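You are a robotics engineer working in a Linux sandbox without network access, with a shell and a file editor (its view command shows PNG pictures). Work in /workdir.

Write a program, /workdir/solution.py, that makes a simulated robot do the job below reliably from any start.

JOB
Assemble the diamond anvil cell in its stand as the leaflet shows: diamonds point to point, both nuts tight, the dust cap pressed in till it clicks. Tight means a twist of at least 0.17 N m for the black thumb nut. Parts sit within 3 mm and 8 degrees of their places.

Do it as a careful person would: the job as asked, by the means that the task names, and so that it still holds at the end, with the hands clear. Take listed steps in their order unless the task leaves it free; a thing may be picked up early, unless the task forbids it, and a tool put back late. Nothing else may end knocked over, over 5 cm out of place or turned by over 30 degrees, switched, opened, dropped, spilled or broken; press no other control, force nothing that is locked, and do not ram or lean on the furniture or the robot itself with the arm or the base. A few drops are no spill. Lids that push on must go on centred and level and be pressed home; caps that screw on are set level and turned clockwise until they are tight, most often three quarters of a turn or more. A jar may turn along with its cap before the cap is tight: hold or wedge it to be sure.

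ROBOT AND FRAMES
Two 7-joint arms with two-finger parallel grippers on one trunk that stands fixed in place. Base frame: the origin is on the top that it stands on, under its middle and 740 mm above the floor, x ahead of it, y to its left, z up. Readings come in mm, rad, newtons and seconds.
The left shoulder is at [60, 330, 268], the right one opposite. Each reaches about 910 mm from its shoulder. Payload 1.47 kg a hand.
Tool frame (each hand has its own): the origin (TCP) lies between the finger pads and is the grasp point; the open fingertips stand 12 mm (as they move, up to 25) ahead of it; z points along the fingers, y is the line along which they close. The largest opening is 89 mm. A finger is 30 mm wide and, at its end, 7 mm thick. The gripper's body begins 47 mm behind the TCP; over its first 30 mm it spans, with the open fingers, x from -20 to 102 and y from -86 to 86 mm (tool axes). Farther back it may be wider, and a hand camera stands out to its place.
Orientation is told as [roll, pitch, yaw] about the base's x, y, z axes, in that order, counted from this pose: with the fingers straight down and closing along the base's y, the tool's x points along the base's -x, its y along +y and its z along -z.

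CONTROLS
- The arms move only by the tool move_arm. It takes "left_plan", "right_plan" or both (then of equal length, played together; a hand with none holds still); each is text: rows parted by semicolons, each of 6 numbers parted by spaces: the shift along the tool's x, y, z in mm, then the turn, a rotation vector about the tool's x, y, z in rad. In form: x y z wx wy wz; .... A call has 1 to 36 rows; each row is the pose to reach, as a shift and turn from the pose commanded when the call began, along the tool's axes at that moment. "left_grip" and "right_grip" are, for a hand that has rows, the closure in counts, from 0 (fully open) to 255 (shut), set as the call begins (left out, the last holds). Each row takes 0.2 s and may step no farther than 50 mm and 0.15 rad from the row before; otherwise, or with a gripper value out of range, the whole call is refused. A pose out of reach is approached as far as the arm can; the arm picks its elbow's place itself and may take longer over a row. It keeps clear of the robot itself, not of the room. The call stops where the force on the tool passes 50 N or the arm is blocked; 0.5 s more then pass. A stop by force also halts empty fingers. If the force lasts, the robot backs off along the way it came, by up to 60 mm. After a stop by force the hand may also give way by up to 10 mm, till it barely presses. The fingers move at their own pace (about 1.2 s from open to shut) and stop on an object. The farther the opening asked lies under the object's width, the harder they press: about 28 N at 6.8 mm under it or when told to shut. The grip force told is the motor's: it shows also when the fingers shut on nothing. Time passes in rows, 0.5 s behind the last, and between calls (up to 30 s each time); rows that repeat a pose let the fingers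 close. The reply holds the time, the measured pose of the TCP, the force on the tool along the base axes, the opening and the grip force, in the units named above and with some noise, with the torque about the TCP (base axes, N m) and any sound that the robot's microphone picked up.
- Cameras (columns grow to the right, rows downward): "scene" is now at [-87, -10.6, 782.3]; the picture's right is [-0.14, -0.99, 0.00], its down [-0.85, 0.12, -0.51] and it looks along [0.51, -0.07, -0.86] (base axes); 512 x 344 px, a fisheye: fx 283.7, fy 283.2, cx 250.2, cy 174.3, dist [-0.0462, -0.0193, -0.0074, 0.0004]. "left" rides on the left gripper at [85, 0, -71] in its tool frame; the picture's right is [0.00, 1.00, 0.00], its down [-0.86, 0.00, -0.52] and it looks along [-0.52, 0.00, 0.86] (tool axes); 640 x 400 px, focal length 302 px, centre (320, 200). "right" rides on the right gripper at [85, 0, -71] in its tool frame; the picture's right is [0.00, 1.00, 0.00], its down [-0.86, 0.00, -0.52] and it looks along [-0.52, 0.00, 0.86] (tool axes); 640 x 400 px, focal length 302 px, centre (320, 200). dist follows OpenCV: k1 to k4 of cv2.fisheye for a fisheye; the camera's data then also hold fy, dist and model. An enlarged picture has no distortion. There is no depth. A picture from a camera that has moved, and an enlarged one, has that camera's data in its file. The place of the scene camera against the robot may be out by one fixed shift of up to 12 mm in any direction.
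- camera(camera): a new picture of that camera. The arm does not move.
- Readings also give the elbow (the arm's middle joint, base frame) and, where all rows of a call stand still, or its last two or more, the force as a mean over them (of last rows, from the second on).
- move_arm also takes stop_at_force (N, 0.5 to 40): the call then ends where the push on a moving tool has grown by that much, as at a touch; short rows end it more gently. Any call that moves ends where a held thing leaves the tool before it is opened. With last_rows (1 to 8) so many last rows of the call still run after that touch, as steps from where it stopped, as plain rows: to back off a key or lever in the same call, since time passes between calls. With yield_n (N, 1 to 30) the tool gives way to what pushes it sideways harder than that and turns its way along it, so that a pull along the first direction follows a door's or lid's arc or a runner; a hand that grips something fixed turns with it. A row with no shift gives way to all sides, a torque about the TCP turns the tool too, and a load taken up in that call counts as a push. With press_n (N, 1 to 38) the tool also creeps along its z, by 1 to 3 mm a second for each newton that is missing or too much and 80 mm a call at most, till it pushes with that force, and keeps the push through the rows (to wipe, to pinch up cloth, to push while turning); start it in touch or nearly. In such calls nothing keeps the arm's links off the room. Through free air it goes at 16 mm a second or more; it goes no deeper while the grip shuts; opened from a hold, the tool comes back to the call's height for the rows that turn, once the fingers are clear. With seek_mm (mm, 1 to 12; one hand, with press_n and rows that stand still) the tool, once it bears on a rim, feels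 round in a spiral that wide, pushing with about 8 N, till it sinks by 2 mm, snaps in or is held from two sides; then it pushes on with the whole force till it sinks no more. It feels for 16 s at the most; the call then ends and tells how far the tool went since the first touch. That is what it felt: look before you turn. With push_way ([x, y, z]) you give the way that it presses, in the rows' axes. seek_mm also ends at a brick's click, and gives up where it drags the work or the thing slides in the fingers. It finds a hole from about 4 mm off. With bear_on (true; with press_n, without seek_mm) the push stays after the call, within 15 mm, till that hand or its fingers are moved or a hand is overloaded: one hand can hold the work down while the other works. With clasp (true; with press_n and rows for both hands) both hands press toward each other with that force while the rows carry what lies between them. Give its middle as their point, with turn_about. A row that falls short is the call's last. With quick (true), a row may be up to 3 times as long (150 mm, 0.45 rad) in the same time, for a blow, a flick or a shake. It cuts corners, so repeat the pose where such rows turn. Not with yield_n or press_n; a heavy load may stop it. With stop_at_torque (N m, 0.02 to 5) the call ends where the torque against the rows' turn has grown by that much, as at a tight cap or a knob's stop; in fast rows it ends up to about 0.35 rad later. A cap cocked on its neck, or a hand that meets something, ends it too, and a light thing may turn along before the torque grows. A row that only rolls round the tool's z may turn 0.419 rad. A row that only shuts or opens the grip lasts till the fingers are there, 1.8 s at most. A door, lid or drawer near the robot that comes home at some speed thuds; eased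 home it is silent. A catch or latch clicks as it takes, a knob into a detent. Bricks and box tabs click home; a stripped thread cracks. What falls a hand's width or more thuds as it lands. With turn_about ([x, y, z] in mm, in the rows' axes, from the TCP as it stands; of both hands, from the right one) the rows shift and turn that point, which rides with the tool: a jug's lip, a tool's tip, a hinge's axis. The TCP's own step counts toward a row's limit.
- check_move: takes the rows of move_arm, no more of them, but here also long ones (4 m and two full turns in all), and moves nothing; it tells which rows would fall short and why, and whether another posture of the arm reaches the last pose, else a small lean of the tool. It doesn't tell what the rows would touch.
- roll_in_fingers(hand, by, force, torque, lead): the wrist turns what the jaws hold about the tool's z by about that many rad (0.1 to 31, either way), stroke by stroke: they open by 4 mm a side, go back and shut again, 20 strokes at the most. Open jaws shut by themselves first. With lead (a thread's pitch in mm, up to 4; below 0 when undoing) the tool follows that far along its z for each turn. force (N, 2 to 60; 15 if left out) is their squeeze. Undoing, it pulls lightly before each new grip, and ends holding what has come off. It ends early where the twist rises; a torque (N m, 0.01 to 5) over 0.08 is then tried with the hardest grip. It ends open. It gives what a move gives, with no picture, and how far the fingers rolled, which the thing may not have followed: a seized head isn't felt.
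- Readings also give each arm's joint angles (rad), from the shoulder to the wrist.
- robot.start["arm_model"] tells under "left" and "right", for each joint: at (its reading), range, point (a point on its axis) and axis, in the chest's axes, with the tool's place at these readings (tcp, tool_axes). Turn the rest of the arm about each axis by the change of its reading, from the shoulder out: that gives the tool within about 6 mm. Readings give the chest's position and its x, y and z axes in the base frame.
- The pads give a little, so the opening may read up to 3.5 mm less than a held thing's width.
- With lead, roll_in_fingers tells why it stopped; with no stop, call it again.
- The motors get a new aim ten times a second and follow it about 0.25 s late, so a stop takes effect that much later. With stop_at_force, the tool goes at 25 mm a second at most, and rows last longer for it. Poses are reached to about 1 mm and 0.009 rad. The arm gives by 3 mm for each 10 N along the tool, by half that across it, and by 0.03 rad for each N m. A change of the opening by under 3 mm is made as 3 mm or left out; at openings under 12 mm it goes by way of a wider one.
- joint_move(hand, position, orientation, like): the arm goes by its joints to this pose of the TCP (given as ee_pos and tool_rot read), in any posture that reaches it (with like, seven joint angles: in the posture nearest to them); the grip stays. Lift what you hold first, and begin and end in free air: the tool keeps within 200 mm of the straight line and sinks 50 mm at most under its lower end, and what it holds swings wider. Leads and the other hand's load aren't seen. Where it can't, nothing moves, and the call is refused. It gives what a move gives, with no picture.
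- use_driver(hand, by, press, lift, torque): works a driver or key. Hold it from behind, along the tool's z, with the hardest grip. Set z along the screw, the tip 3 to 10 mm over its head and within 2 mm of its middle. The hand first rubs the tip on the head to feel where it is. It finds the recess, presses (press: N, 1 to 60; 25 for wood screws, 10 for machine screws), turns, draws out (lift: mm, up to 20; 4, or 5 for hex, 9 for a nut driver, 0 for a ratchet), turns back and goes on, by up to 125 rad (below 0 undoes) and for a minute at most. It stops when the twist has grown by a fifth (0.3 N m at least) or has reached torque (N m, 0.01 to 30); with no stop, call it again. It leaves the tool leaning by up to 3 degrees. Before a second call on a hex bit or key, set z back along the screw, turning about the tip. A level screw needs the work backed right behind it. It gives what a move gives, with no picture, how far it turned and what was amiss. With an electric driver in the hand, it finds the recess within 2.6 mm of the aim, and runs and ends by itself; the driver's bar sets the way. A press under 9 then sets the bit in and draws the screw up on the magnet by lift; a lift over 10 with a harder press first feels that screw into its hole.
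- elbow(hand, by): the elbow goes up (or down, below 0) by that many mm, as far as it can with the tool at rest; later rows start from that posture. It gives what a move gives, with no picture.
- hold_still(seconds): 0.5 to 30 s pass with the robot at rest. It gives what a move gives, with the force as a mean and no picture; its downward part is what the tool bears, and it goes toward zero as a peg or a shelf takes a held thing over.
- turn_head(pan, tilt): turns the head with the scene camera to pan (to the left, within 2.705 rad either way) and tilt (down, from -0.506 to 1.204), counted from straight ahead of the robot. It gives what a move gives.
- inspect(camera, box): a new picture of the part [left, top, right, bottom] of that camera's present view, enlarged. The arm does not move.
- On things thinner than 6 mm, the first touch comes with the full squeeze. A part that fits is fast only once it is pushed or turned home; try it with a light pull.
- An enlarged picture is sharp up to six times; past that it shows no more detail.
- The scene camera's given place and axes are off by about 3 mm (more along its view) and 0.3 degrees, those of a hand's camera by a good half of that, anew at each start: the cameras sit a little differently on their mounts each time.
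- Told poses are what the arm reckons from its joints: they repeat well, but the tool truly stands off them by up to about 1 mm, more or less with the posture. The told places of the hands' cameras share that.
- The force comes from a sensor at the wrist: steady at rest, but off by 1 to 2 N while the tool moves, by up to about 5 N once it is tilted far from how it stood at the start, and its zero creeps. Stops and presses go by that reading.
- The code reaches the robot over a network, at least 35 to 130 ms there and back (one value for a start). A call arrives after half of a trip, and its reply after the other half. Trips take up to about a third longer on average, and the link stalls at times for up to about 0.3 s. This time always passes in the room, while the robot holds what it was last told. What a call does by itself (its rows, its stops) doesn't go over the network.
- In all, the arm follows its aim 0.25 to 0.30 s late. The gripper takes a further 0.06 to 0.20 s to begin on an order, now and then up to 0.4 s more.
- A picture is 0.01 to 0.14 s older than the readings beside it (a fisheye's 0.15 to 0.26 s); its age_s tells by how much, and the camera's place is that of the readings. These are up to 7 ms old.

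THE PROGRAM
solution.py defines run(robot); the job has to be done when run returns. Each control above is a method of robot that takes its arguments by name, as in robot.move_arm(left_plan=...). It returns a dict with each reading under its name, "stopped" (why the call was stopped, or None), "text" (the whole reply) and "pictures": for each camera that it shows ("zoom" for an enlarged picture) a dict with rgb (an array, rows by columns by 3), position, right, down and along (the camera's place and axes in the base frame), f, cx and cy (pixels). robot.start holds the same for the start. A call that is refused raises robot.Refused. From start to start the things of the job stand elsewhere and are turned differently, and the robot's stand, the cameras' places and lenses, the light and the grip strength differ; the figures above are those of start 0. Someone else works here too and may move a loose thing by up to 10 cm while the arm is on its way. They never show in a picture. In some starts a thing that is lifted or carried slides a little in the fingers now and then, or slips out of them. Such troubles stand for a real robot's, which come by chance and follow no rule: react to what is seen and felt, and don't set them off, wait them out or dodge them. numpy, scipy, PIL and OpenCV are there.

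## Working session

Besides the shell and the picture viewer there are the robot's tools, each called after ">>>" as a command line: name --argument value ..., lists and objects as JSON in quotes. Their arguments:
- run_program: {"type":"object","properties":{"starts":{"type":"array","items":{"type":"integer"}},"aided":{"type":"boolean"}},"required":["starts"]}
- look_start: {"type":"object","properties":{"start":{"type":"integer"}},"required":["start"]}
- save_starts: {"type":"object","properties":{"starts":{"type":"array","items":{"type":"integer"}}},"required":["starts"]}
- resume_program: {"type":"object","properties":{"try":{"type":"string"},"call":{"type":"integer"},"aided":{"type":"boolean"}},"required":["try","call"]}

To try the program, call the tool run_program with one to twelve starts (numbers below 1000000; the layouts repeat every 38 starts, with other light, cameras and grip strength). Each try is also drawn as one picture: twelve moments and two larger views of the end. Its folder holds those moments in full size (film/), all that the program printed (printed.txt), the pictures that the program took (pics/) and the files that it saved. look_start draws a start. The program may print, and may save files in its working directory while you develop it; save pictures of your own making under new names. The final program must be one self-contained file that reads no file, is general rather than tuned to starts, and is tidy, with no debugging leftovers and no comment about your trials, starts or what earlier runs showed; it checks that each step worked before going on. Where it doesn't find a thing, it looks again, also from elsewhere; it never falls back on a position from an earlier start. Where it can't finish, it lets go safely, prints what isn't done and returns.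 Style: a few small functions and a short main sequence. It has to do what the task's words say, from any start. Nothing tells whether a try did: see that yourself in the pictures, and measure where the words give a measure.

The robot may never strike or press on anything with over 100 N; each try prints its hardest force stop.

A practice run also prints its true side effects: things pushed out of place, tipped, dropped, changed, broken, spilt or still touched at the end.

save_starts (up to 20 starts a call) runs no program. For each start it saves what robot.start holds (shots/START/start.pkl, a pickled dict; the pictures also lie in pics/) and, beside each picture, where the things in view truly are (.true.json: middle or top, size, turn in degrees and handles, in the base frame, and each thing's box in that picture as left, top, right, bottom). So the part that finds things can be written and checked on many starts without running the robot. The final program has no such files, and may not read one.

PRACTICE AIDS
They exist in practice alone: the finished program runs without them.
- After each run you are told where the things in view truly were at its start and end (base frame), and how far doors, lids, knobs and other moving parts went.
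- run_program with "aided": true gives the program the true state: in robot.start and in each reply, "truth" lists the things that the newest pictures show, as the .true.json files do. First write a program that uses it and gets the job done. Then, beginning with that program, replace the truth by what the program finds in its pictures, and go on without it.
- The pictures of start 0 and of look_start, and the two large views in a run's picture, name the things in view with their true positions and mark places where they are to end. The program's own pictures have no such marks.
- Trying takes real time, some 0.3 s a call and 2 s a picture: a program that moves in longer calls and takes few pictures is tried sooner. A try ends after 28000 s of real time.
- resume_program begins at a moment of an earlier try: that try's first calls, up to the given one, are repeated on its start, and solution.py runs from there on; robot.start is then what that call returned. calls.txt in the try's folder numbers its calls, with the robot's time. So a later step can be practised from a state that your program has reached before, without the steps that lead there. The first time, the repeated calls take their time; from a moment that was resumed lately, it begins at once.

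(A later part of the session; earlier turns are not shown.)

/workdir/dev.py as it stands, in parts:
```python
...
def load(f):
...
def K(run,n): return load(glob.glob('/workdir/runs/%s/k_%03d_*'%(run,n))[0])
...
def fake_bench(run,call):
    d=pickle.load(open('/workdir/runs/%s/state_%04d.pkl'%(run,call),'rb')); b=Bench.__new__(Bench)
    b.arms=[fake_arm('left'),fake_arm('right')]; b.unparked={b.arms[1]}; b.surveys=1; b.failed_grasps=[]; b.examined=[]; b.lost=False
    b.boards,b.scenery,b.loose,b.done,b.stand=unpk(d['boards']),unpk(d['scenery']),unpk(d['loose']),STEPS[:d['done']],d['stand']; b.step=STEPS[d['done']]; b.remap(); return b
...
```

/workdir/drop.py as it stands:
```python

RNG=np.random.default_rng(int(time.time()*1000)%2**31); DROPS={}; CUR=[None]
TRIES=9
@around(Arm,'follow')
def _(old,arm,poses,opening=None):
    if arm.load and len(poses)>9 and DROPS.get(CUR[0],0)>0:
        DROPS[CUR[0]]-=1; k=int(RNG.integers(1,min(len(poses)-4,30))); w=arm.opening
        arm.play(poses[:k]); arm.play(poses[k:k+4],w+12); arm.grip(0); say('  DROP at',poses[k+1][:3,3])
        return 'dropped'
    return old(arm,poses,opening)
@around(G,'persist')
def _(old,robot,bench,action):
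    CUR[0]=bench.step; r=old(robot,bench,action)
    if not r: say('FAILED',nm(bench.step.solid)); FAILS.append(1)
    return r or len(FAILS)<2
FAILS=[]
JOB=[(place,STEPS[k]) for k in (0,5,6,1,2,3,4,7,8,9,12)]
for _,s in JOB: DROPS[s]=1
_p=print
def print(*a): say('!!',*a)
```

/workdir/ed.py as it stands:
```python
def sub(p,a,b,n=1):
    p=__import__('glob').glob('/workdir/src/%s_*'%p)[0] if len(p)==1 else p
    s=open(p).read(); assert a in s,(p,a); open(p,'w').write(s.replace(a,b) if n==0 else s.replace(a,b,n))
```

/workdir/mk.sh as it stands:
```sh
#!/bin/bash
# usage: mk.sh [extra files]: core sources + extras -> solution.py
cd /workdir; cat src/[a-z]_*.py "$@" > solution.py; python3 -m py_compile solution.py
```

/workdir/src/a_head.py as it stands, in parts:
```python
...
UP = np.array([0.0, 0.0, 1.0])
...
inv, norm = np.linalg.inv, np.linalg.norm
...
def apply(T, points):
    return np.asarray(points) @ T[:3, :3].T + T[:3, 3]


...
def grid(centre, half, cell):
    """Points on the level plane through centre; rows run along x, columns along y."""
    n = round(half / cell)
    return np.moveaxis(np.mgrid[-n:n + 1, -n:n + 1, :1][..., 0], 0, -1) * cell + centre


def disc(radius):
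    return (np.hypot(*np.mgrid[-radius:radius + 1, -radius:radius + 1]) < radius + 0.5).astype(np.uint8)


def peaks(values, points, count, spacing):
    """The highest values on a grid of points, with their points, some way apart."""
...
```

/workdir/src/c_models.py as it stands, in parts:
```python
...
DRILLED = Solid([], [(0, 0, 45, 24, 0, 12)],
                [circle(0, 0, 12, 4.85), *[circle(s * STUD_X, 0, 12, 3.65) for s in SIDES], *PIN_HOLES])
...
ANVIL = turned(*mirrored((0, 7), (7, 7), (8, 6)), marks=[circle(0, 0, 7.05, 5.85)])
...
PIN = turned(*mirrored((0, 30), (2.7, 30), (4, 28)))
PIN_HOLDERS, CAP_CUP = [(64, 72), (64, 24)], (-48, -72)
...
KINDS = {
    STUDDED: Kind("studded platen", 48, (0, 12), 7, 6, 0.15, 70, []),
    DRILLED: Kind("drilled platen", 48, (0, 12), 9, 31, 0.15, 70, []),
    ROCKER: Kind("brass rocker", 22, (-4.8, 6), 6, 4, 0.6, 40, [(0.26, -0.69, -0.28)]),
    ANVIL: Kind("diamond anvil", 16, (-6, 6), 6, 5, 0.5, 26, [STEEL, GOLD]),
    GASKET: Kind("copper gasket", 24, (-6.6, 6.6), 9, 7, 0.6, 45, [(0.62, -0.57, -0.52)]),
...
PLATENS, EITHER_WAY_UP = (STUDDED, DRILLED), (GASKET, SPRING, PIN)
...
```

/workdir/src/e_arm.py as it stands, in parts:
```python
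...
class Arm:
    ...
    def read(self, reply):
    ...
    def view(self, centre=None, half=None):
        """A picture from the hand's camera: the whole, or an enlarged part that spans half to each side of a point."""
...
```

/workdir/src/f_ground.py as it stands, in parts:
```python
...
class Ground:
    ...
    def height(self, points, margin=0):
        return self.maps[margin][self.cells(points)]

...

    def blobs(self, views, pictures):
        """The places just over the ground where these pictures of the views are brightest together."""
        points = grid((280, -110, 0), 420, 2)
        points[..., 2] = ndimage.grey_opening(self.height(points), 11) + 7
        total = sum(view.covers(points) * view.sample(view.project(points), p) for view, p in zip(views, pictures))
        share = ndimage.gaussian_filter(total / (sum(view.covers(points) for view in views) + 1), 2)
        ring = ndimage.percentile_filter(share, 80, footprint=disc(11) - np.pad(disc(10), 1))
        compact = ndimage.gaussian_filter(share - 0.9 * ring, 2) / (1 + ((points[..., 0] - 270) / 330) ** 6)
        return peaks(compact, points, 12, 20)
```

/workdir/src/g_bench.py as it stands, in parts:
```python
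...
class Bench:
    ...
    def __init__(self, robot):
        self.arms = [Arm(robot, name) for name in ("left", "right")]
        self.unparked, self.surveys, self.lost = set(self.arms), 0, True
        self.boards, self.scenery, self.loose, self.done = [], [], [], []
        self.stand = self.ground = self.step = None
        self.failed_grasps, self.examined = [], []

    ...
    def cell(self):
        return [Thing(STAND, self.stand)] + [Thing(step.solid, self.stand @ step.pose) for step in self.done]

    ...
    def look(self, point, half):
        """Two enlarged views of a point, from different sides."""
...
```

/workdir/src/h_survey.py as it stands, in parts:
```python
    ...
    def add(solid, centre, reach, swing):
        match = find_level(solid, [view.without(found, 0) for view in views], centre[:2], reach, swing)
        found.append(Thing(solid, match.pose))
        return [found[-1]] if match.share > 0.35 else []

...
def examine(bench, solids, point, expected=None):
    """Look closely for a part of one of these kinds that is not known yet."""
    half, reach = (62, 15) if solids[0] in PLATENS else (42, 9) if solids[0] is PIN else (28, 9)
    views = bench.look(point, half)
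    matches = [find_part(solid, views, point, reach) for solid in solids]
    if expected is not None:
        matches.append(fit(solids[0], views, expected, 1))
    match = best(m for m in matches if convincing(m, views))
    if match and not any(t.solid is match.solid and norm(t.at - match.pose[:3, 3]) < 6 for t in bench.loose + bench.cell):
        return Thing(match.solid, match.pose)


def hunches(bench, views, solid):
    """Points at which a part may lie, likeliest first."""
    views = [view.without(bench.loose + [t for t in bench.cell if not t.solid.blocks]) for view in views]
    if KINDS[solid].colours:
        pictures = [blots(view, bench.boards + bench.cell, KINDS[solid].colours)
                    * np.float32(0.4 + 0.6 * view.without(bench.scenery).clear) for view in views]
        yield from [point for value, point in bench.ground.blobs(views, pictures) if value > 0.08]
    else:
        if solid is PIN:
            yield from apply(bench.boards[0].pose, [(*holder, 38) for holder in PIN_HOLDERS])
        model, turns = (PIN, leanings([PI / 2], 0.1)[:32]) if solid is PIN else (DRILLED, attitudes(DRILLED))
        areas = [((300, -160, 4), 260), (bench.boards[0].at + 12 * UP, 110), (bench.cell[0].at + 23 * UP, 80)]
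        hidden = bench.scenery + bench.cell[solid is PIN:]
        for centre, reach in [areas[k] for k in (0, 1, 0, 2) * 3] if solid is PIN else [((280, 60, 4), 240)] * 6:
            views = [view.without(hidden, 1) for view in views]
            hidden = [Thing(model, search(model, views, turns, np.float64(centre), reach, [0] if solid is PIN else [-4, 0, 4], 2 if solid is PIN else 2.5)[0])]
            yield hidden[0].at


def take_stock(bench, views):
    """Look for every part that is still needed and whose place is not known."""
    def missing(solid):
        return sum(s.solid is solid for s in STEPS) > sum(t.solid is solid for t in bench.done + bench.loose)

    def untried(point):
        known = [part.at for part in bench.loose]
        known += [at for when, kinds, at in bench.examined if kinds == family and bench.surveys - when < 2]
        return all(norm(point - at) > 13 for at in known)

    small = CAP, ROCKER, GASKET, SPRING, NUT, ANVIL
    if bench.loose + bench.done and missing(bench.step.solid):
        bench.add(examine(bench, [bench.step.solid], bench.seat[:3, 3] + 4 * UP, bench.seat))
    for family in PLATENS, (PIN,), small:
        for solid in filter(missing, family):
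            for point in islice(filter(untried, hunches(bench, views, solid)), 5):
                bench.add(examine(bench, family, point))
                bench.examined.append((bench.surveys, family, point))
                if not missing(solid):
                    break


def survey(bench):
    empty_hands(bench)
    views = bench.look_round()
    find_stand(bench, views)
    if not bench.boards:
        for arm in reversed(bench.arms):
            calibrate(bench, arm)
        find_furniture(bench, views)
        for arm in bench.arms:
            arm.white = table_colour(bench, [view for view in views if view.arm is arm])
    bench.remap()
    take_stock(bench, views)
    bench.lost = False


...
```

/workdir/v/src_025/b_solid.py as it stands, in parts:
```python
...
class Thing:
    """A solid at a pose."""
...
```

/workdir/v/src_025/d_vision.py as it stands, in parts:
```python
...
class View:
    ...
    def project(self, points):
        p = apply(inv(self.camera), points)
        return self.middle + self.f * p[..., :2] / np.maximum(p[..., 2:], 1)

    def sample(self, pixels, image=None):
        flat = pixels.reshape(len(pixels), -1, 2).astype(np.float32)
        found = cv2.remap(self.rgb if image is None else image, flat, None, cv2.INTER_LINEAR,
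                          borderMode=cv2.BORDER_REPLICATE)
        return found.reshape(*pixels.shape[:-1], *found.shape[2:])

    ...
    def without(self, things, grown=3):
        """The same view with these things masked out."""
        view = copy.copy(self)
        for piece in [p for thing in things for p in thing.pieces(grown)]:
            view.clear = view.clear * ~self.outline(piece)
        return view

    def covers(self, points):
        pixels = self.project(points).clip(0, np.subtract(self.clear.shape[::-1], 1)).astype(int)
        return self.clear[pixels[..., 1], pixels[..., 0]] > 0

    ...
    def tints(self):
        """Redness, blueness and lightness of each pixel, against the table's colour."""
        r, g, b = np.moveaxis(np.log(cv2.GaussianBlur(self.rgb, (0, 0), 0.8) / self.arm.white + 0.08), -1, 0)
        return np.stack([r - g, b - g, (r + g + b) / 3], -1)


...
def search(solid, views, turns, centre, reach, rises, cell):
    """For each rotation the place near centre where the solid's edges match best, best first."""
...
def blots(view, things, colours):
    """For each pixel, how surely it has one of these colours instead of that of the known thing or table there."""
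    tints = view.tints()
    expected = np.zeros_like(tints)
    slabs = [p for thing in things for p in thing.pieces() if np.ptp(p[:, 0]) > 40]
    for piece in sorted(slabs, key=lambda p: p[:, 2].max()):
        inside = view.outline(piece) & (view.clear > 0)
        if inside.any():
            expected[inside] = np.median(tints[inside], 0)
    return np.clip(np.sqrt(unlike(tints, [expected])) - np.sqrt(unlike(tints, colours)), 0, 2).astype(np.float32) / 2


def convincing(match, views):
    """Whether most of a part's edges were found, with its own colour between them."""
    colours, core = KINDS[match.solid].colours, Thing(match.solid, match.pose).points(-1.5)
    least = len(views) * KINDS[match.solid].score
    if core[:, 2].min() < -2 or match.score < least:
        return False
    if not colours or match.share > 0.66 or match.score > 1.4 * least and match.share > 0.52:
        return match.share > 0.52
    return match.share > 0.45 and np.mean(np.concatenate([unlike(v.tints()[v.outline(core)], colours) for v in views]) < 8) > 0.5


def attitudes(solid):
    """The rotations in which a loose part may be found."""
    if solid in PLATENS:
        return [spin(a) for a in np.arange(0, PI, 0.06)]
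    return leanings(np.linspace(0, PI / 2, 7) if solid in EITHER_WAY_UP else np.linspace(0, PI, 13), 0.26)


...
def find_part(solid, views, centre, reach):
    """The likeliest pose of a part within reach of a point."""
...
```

View /workdir/v/a.png

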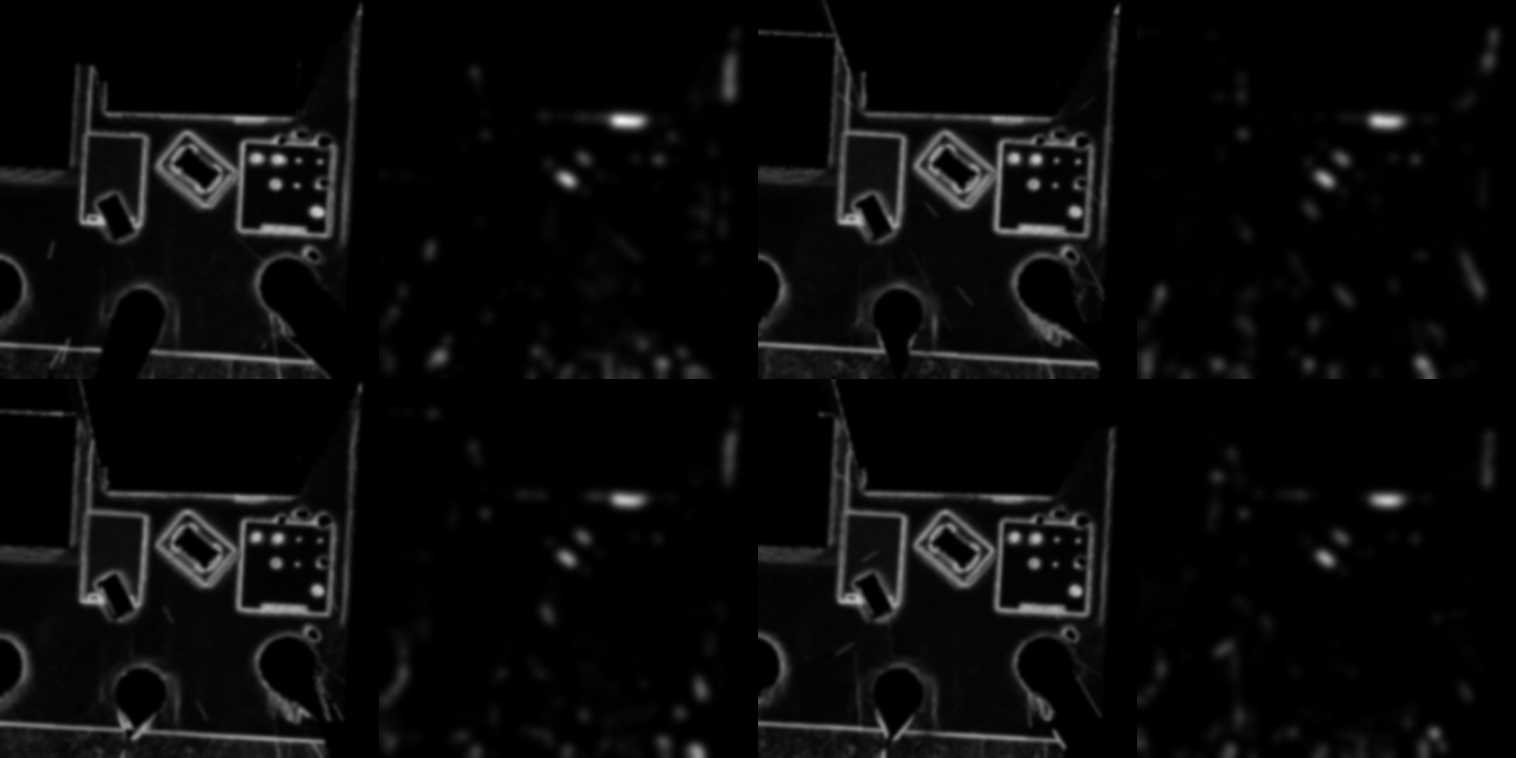

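```bash
cd /workdir && python3 - <<'E'
from ed import sub
s=open('src/f_ground.py').read()
a=s.index('    def blobs(')
s=s[:a]+'''    def drape(self, views, picture):
        """A grid of points just over the ground, and the mean there of a picture that is made from each view."""
        points = grid((280, -110, 0), 420, 2)
        points[..., 2] = ndimage.grey_opening(self.height(points), 11) + 7
        total = sum(view.covers(points) * view.sample(view.project(points), np.float32(picture(view))) for view in views)
        mean = total / (sum(view.covers(points) for view in views) + 1) / (1 + ((points[..., 0] - 270) / 330) ** 6)
        return points, ndimage.gaussian_filter(mean, 2)
'''
open('src/f_ground.py','w').write(s)
sub('d','0, 2).astype(np.float32) / 2','0, 2) / 2')
sub('d','''def convincing(''','''def texture(view):
    """For each pixel, how surely an edge runs through it."""
    slope = norm(np.gradient(view.tints(), axis=(0, 1)), axis=(0, 3))
    return slope ** 2 / (slope ** 2 + 0.04 ** 2)


def convincing(''')
s=open('src/h_survey.py').read()
a=s.index('def hunches('); b=s.index('def take_stock(')
s=s[:a]+'''def blobs(bench, views, colours):
    """Small patches of these colours, plainest first."""
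    points, share = bench.ground.drape(views, lambda view: blots(view, bench.boards + bench.cell, colours)
                                       * (0.4 + 0.6 * view.without(bench.scenery).clear))
    ring = ndimage.percentile_filter(share, 80, footprint=disc(11) - np.pad(disc(10), 1))
    return [point for value, point in peaks(ndimage.gaussian_filter(share - 0.9 * ring, 2), points, 12, 20) if value > 0.08]


def strays(bench, views, size):
    """Patches of about this size whose edges were not there at first, then ones that the ground does not explain."""
    known = bench.loose + bench.cell[1:] + bench.scenery
    (points, now), (_, before) = (bench.ground.drape([view.without(known, 1) for view in seen], texture)
                                  for seen in (views, bench.first_views))
    steps = ndimage.morphological_gradient(bench.ground.height(points), 7) > 0
    for usual, count in (before, 3), (steps * 1.0, 6):
        odd = ndimage.gaussian_filter(np.maximum(now - ndimage.grey_dilation(usual, 3), 0), size / 8)
        yield [point for value, point in peaks(odd, points, count, 20 + size / 2) if value > 2.4 / size]


def hunches(bench, views, solid):
    """Points at which a part may lie, likeliest first."""
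    new, odd = strays(bench, views, 24 if KINDS[solid].colours else 60)
    views = [view.without(bench.loose + [t for t in bench.cell if not t.solid.blocks]) for view in views]
    if solid is PIN:
        yield from [*new, *apply(bench.boards[0].pose, [(*holder, 12) for holder in PIN_HOLDERS]), *odd]
    elif solid in PLATENS:
        hidden = bench.scenery + bench.cell
        for _ in range(6):
            views = [view.without(hidden) for view in views]
            T = search(DRILLED, views, attitudes(DRILLED), np.array([280.0, 60, 4]), 240, [-4, 0, 4], 2.5)[0]
            hidden = [Thing(DRILLED, T)]
            yield from [T[:3, 3], *new]
    else:
        coloured = blobs(bench, views, KINDS[solid].colours)
        yield from coloured[:2] + new + coloured[2:] + odd


'''+s[b:]
open('src/h_survey.py','w').write(s)
sub('h','''    half, reach = (62, 15) if solids[0] in PLATENS else (42, 9) if solids[0] is PIN else (28, 9)
    views = bench.look(point, half)
    matches = [find_part(solid, views, point, reach) for solid in solids]
''','''    half, reach = (28, 9) if KINDS[solids[0]].colours else (62, 15)
    views = bench.look(point, half)
    rises = (0, 26) if solids[0] is PIN and expected is None else (0,)
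    matches = [find_part(solid, views, point + rise * UP, reach) for solid in solids for rise in rises]
''')
sub('h','''        for arm in bench.arms:
            arm.white''','''        bench.first_views = views
        for arm in bench.arms:
            arm.white''')
sub('g','self.failed_grasps, self.examined = [], []','self.first_views, self.failed_grasps, self.examined = [], [], []')
E
export OMP_NUM_THREADS=1 OPENBLAS_NUM_THREADS=1; cat > t29.py <<'E'
from dev import *
def vs(run,st,k):
    v=K(run,k)['views']
    for i,w in enumerate(v): w.arm.mount,w.arm.white=st['arms'][i//3]
    return v
def setup(run,call):
    b=fake_bench(run,call); st=pickle.load(open('runs/%s/state_%04d.pkl'%(run,call),'rb')); b.first_views=vs(run,st,1); return b,st
if __name__=='__main__':
  run='025_start5'; b,st=setup(run,357)
  for k in (1,40,61):
    for s in PIN,ANVIL:
      t=time.time(); print([tuple(p.round().astype(int).tolist()) for p in hunches(b,vs(run,st,k),s)],round(time.time()-t))
E
python3 t29.py
```

```text
[(350, -260, 12), (347, -307, 12), (346, 50, 14), (258, -278, 14), (304, -338, 14), (366, 96, 14), (302, -254, 14), (316, 90, 14)] 0
[(256, -280, 14), (290, -304, 14), (292, -256, 14), (300, -344, 14), (294, -162, 25), (350, -258, 14), (358, -88, 25), (346, -304, 14), (282, -134, 25), (326, -82, 25), (230, -398, 14), (326, -170, 25), (304, -338, 14), (294, -256, 14), (258, -272, 14), (356, 50, 14), (322, 66, 14), (376, 102, 14)] 1
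[(432, -236, 7), (302, -108, 25), (350, -260, 12), (347, -307, 12), (196, -308, 14), (428, -238, 7), (258, -454, 7), (194, -358, 14), (468, 114, 7), (208, -452, 7)] 0
[(346, -308, 14), (350, -260, 14), (434, -222, 7), (432, -254, 7), (300, -112, 25), (230, -396, 14), (334, -80, 25), (282, -134, 25), (296, -166, 25), (200, 10, 7), (192, -484, 7), (458, -122, 33), (370, -108, 25), (458, -216, 33), (198, -292, 14), (196, -324, 14), (432, -226, 7), (194, -356, 14), (430, -258, 7), (222, 106, 14)] 1
[(-66, 34, 7), (432, -234, 7), (302, -108, 25), (350, -260, 12), (347, -307, 12), (196, -328, 14), (460, 114, 7), (428, -238, 7), (-34, -330, 7), (224, 108, 14), (198, -278, 14)] 0
[(346, -308, 14), (350, -260, 14), (-66, 34, 7), (434, -222, 7), (298, -114, 25), (230, -398, 14), (282, -134, 25), (296, -164, 25), (368, -112, 25), (164, -486, 7), (458, -124, 33), (462, -60, 33), (200, -486, 7), (200, 10, 7), (198, -292, 14), (194, -340, 14), (222, 106, 14), (432, -232, 7), (430, -264, 7), (98, 258, 7)] 1
```

```bash
cd /workdir && python3 - <<'E'
from ed import sub
sub('h','''                bench.add(examine(bench, family, point))
                bench.examined.append((bench.surveys, family, point))
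''','''                bench.examined.append((bench.surveys, family, point))
                bench.add(examine(bench, family, point))
''')
sub('f','- 270) / 330','- 280) / 280')
E
./mk.sh devlib.py drop.py
```

```text
(no output)
```

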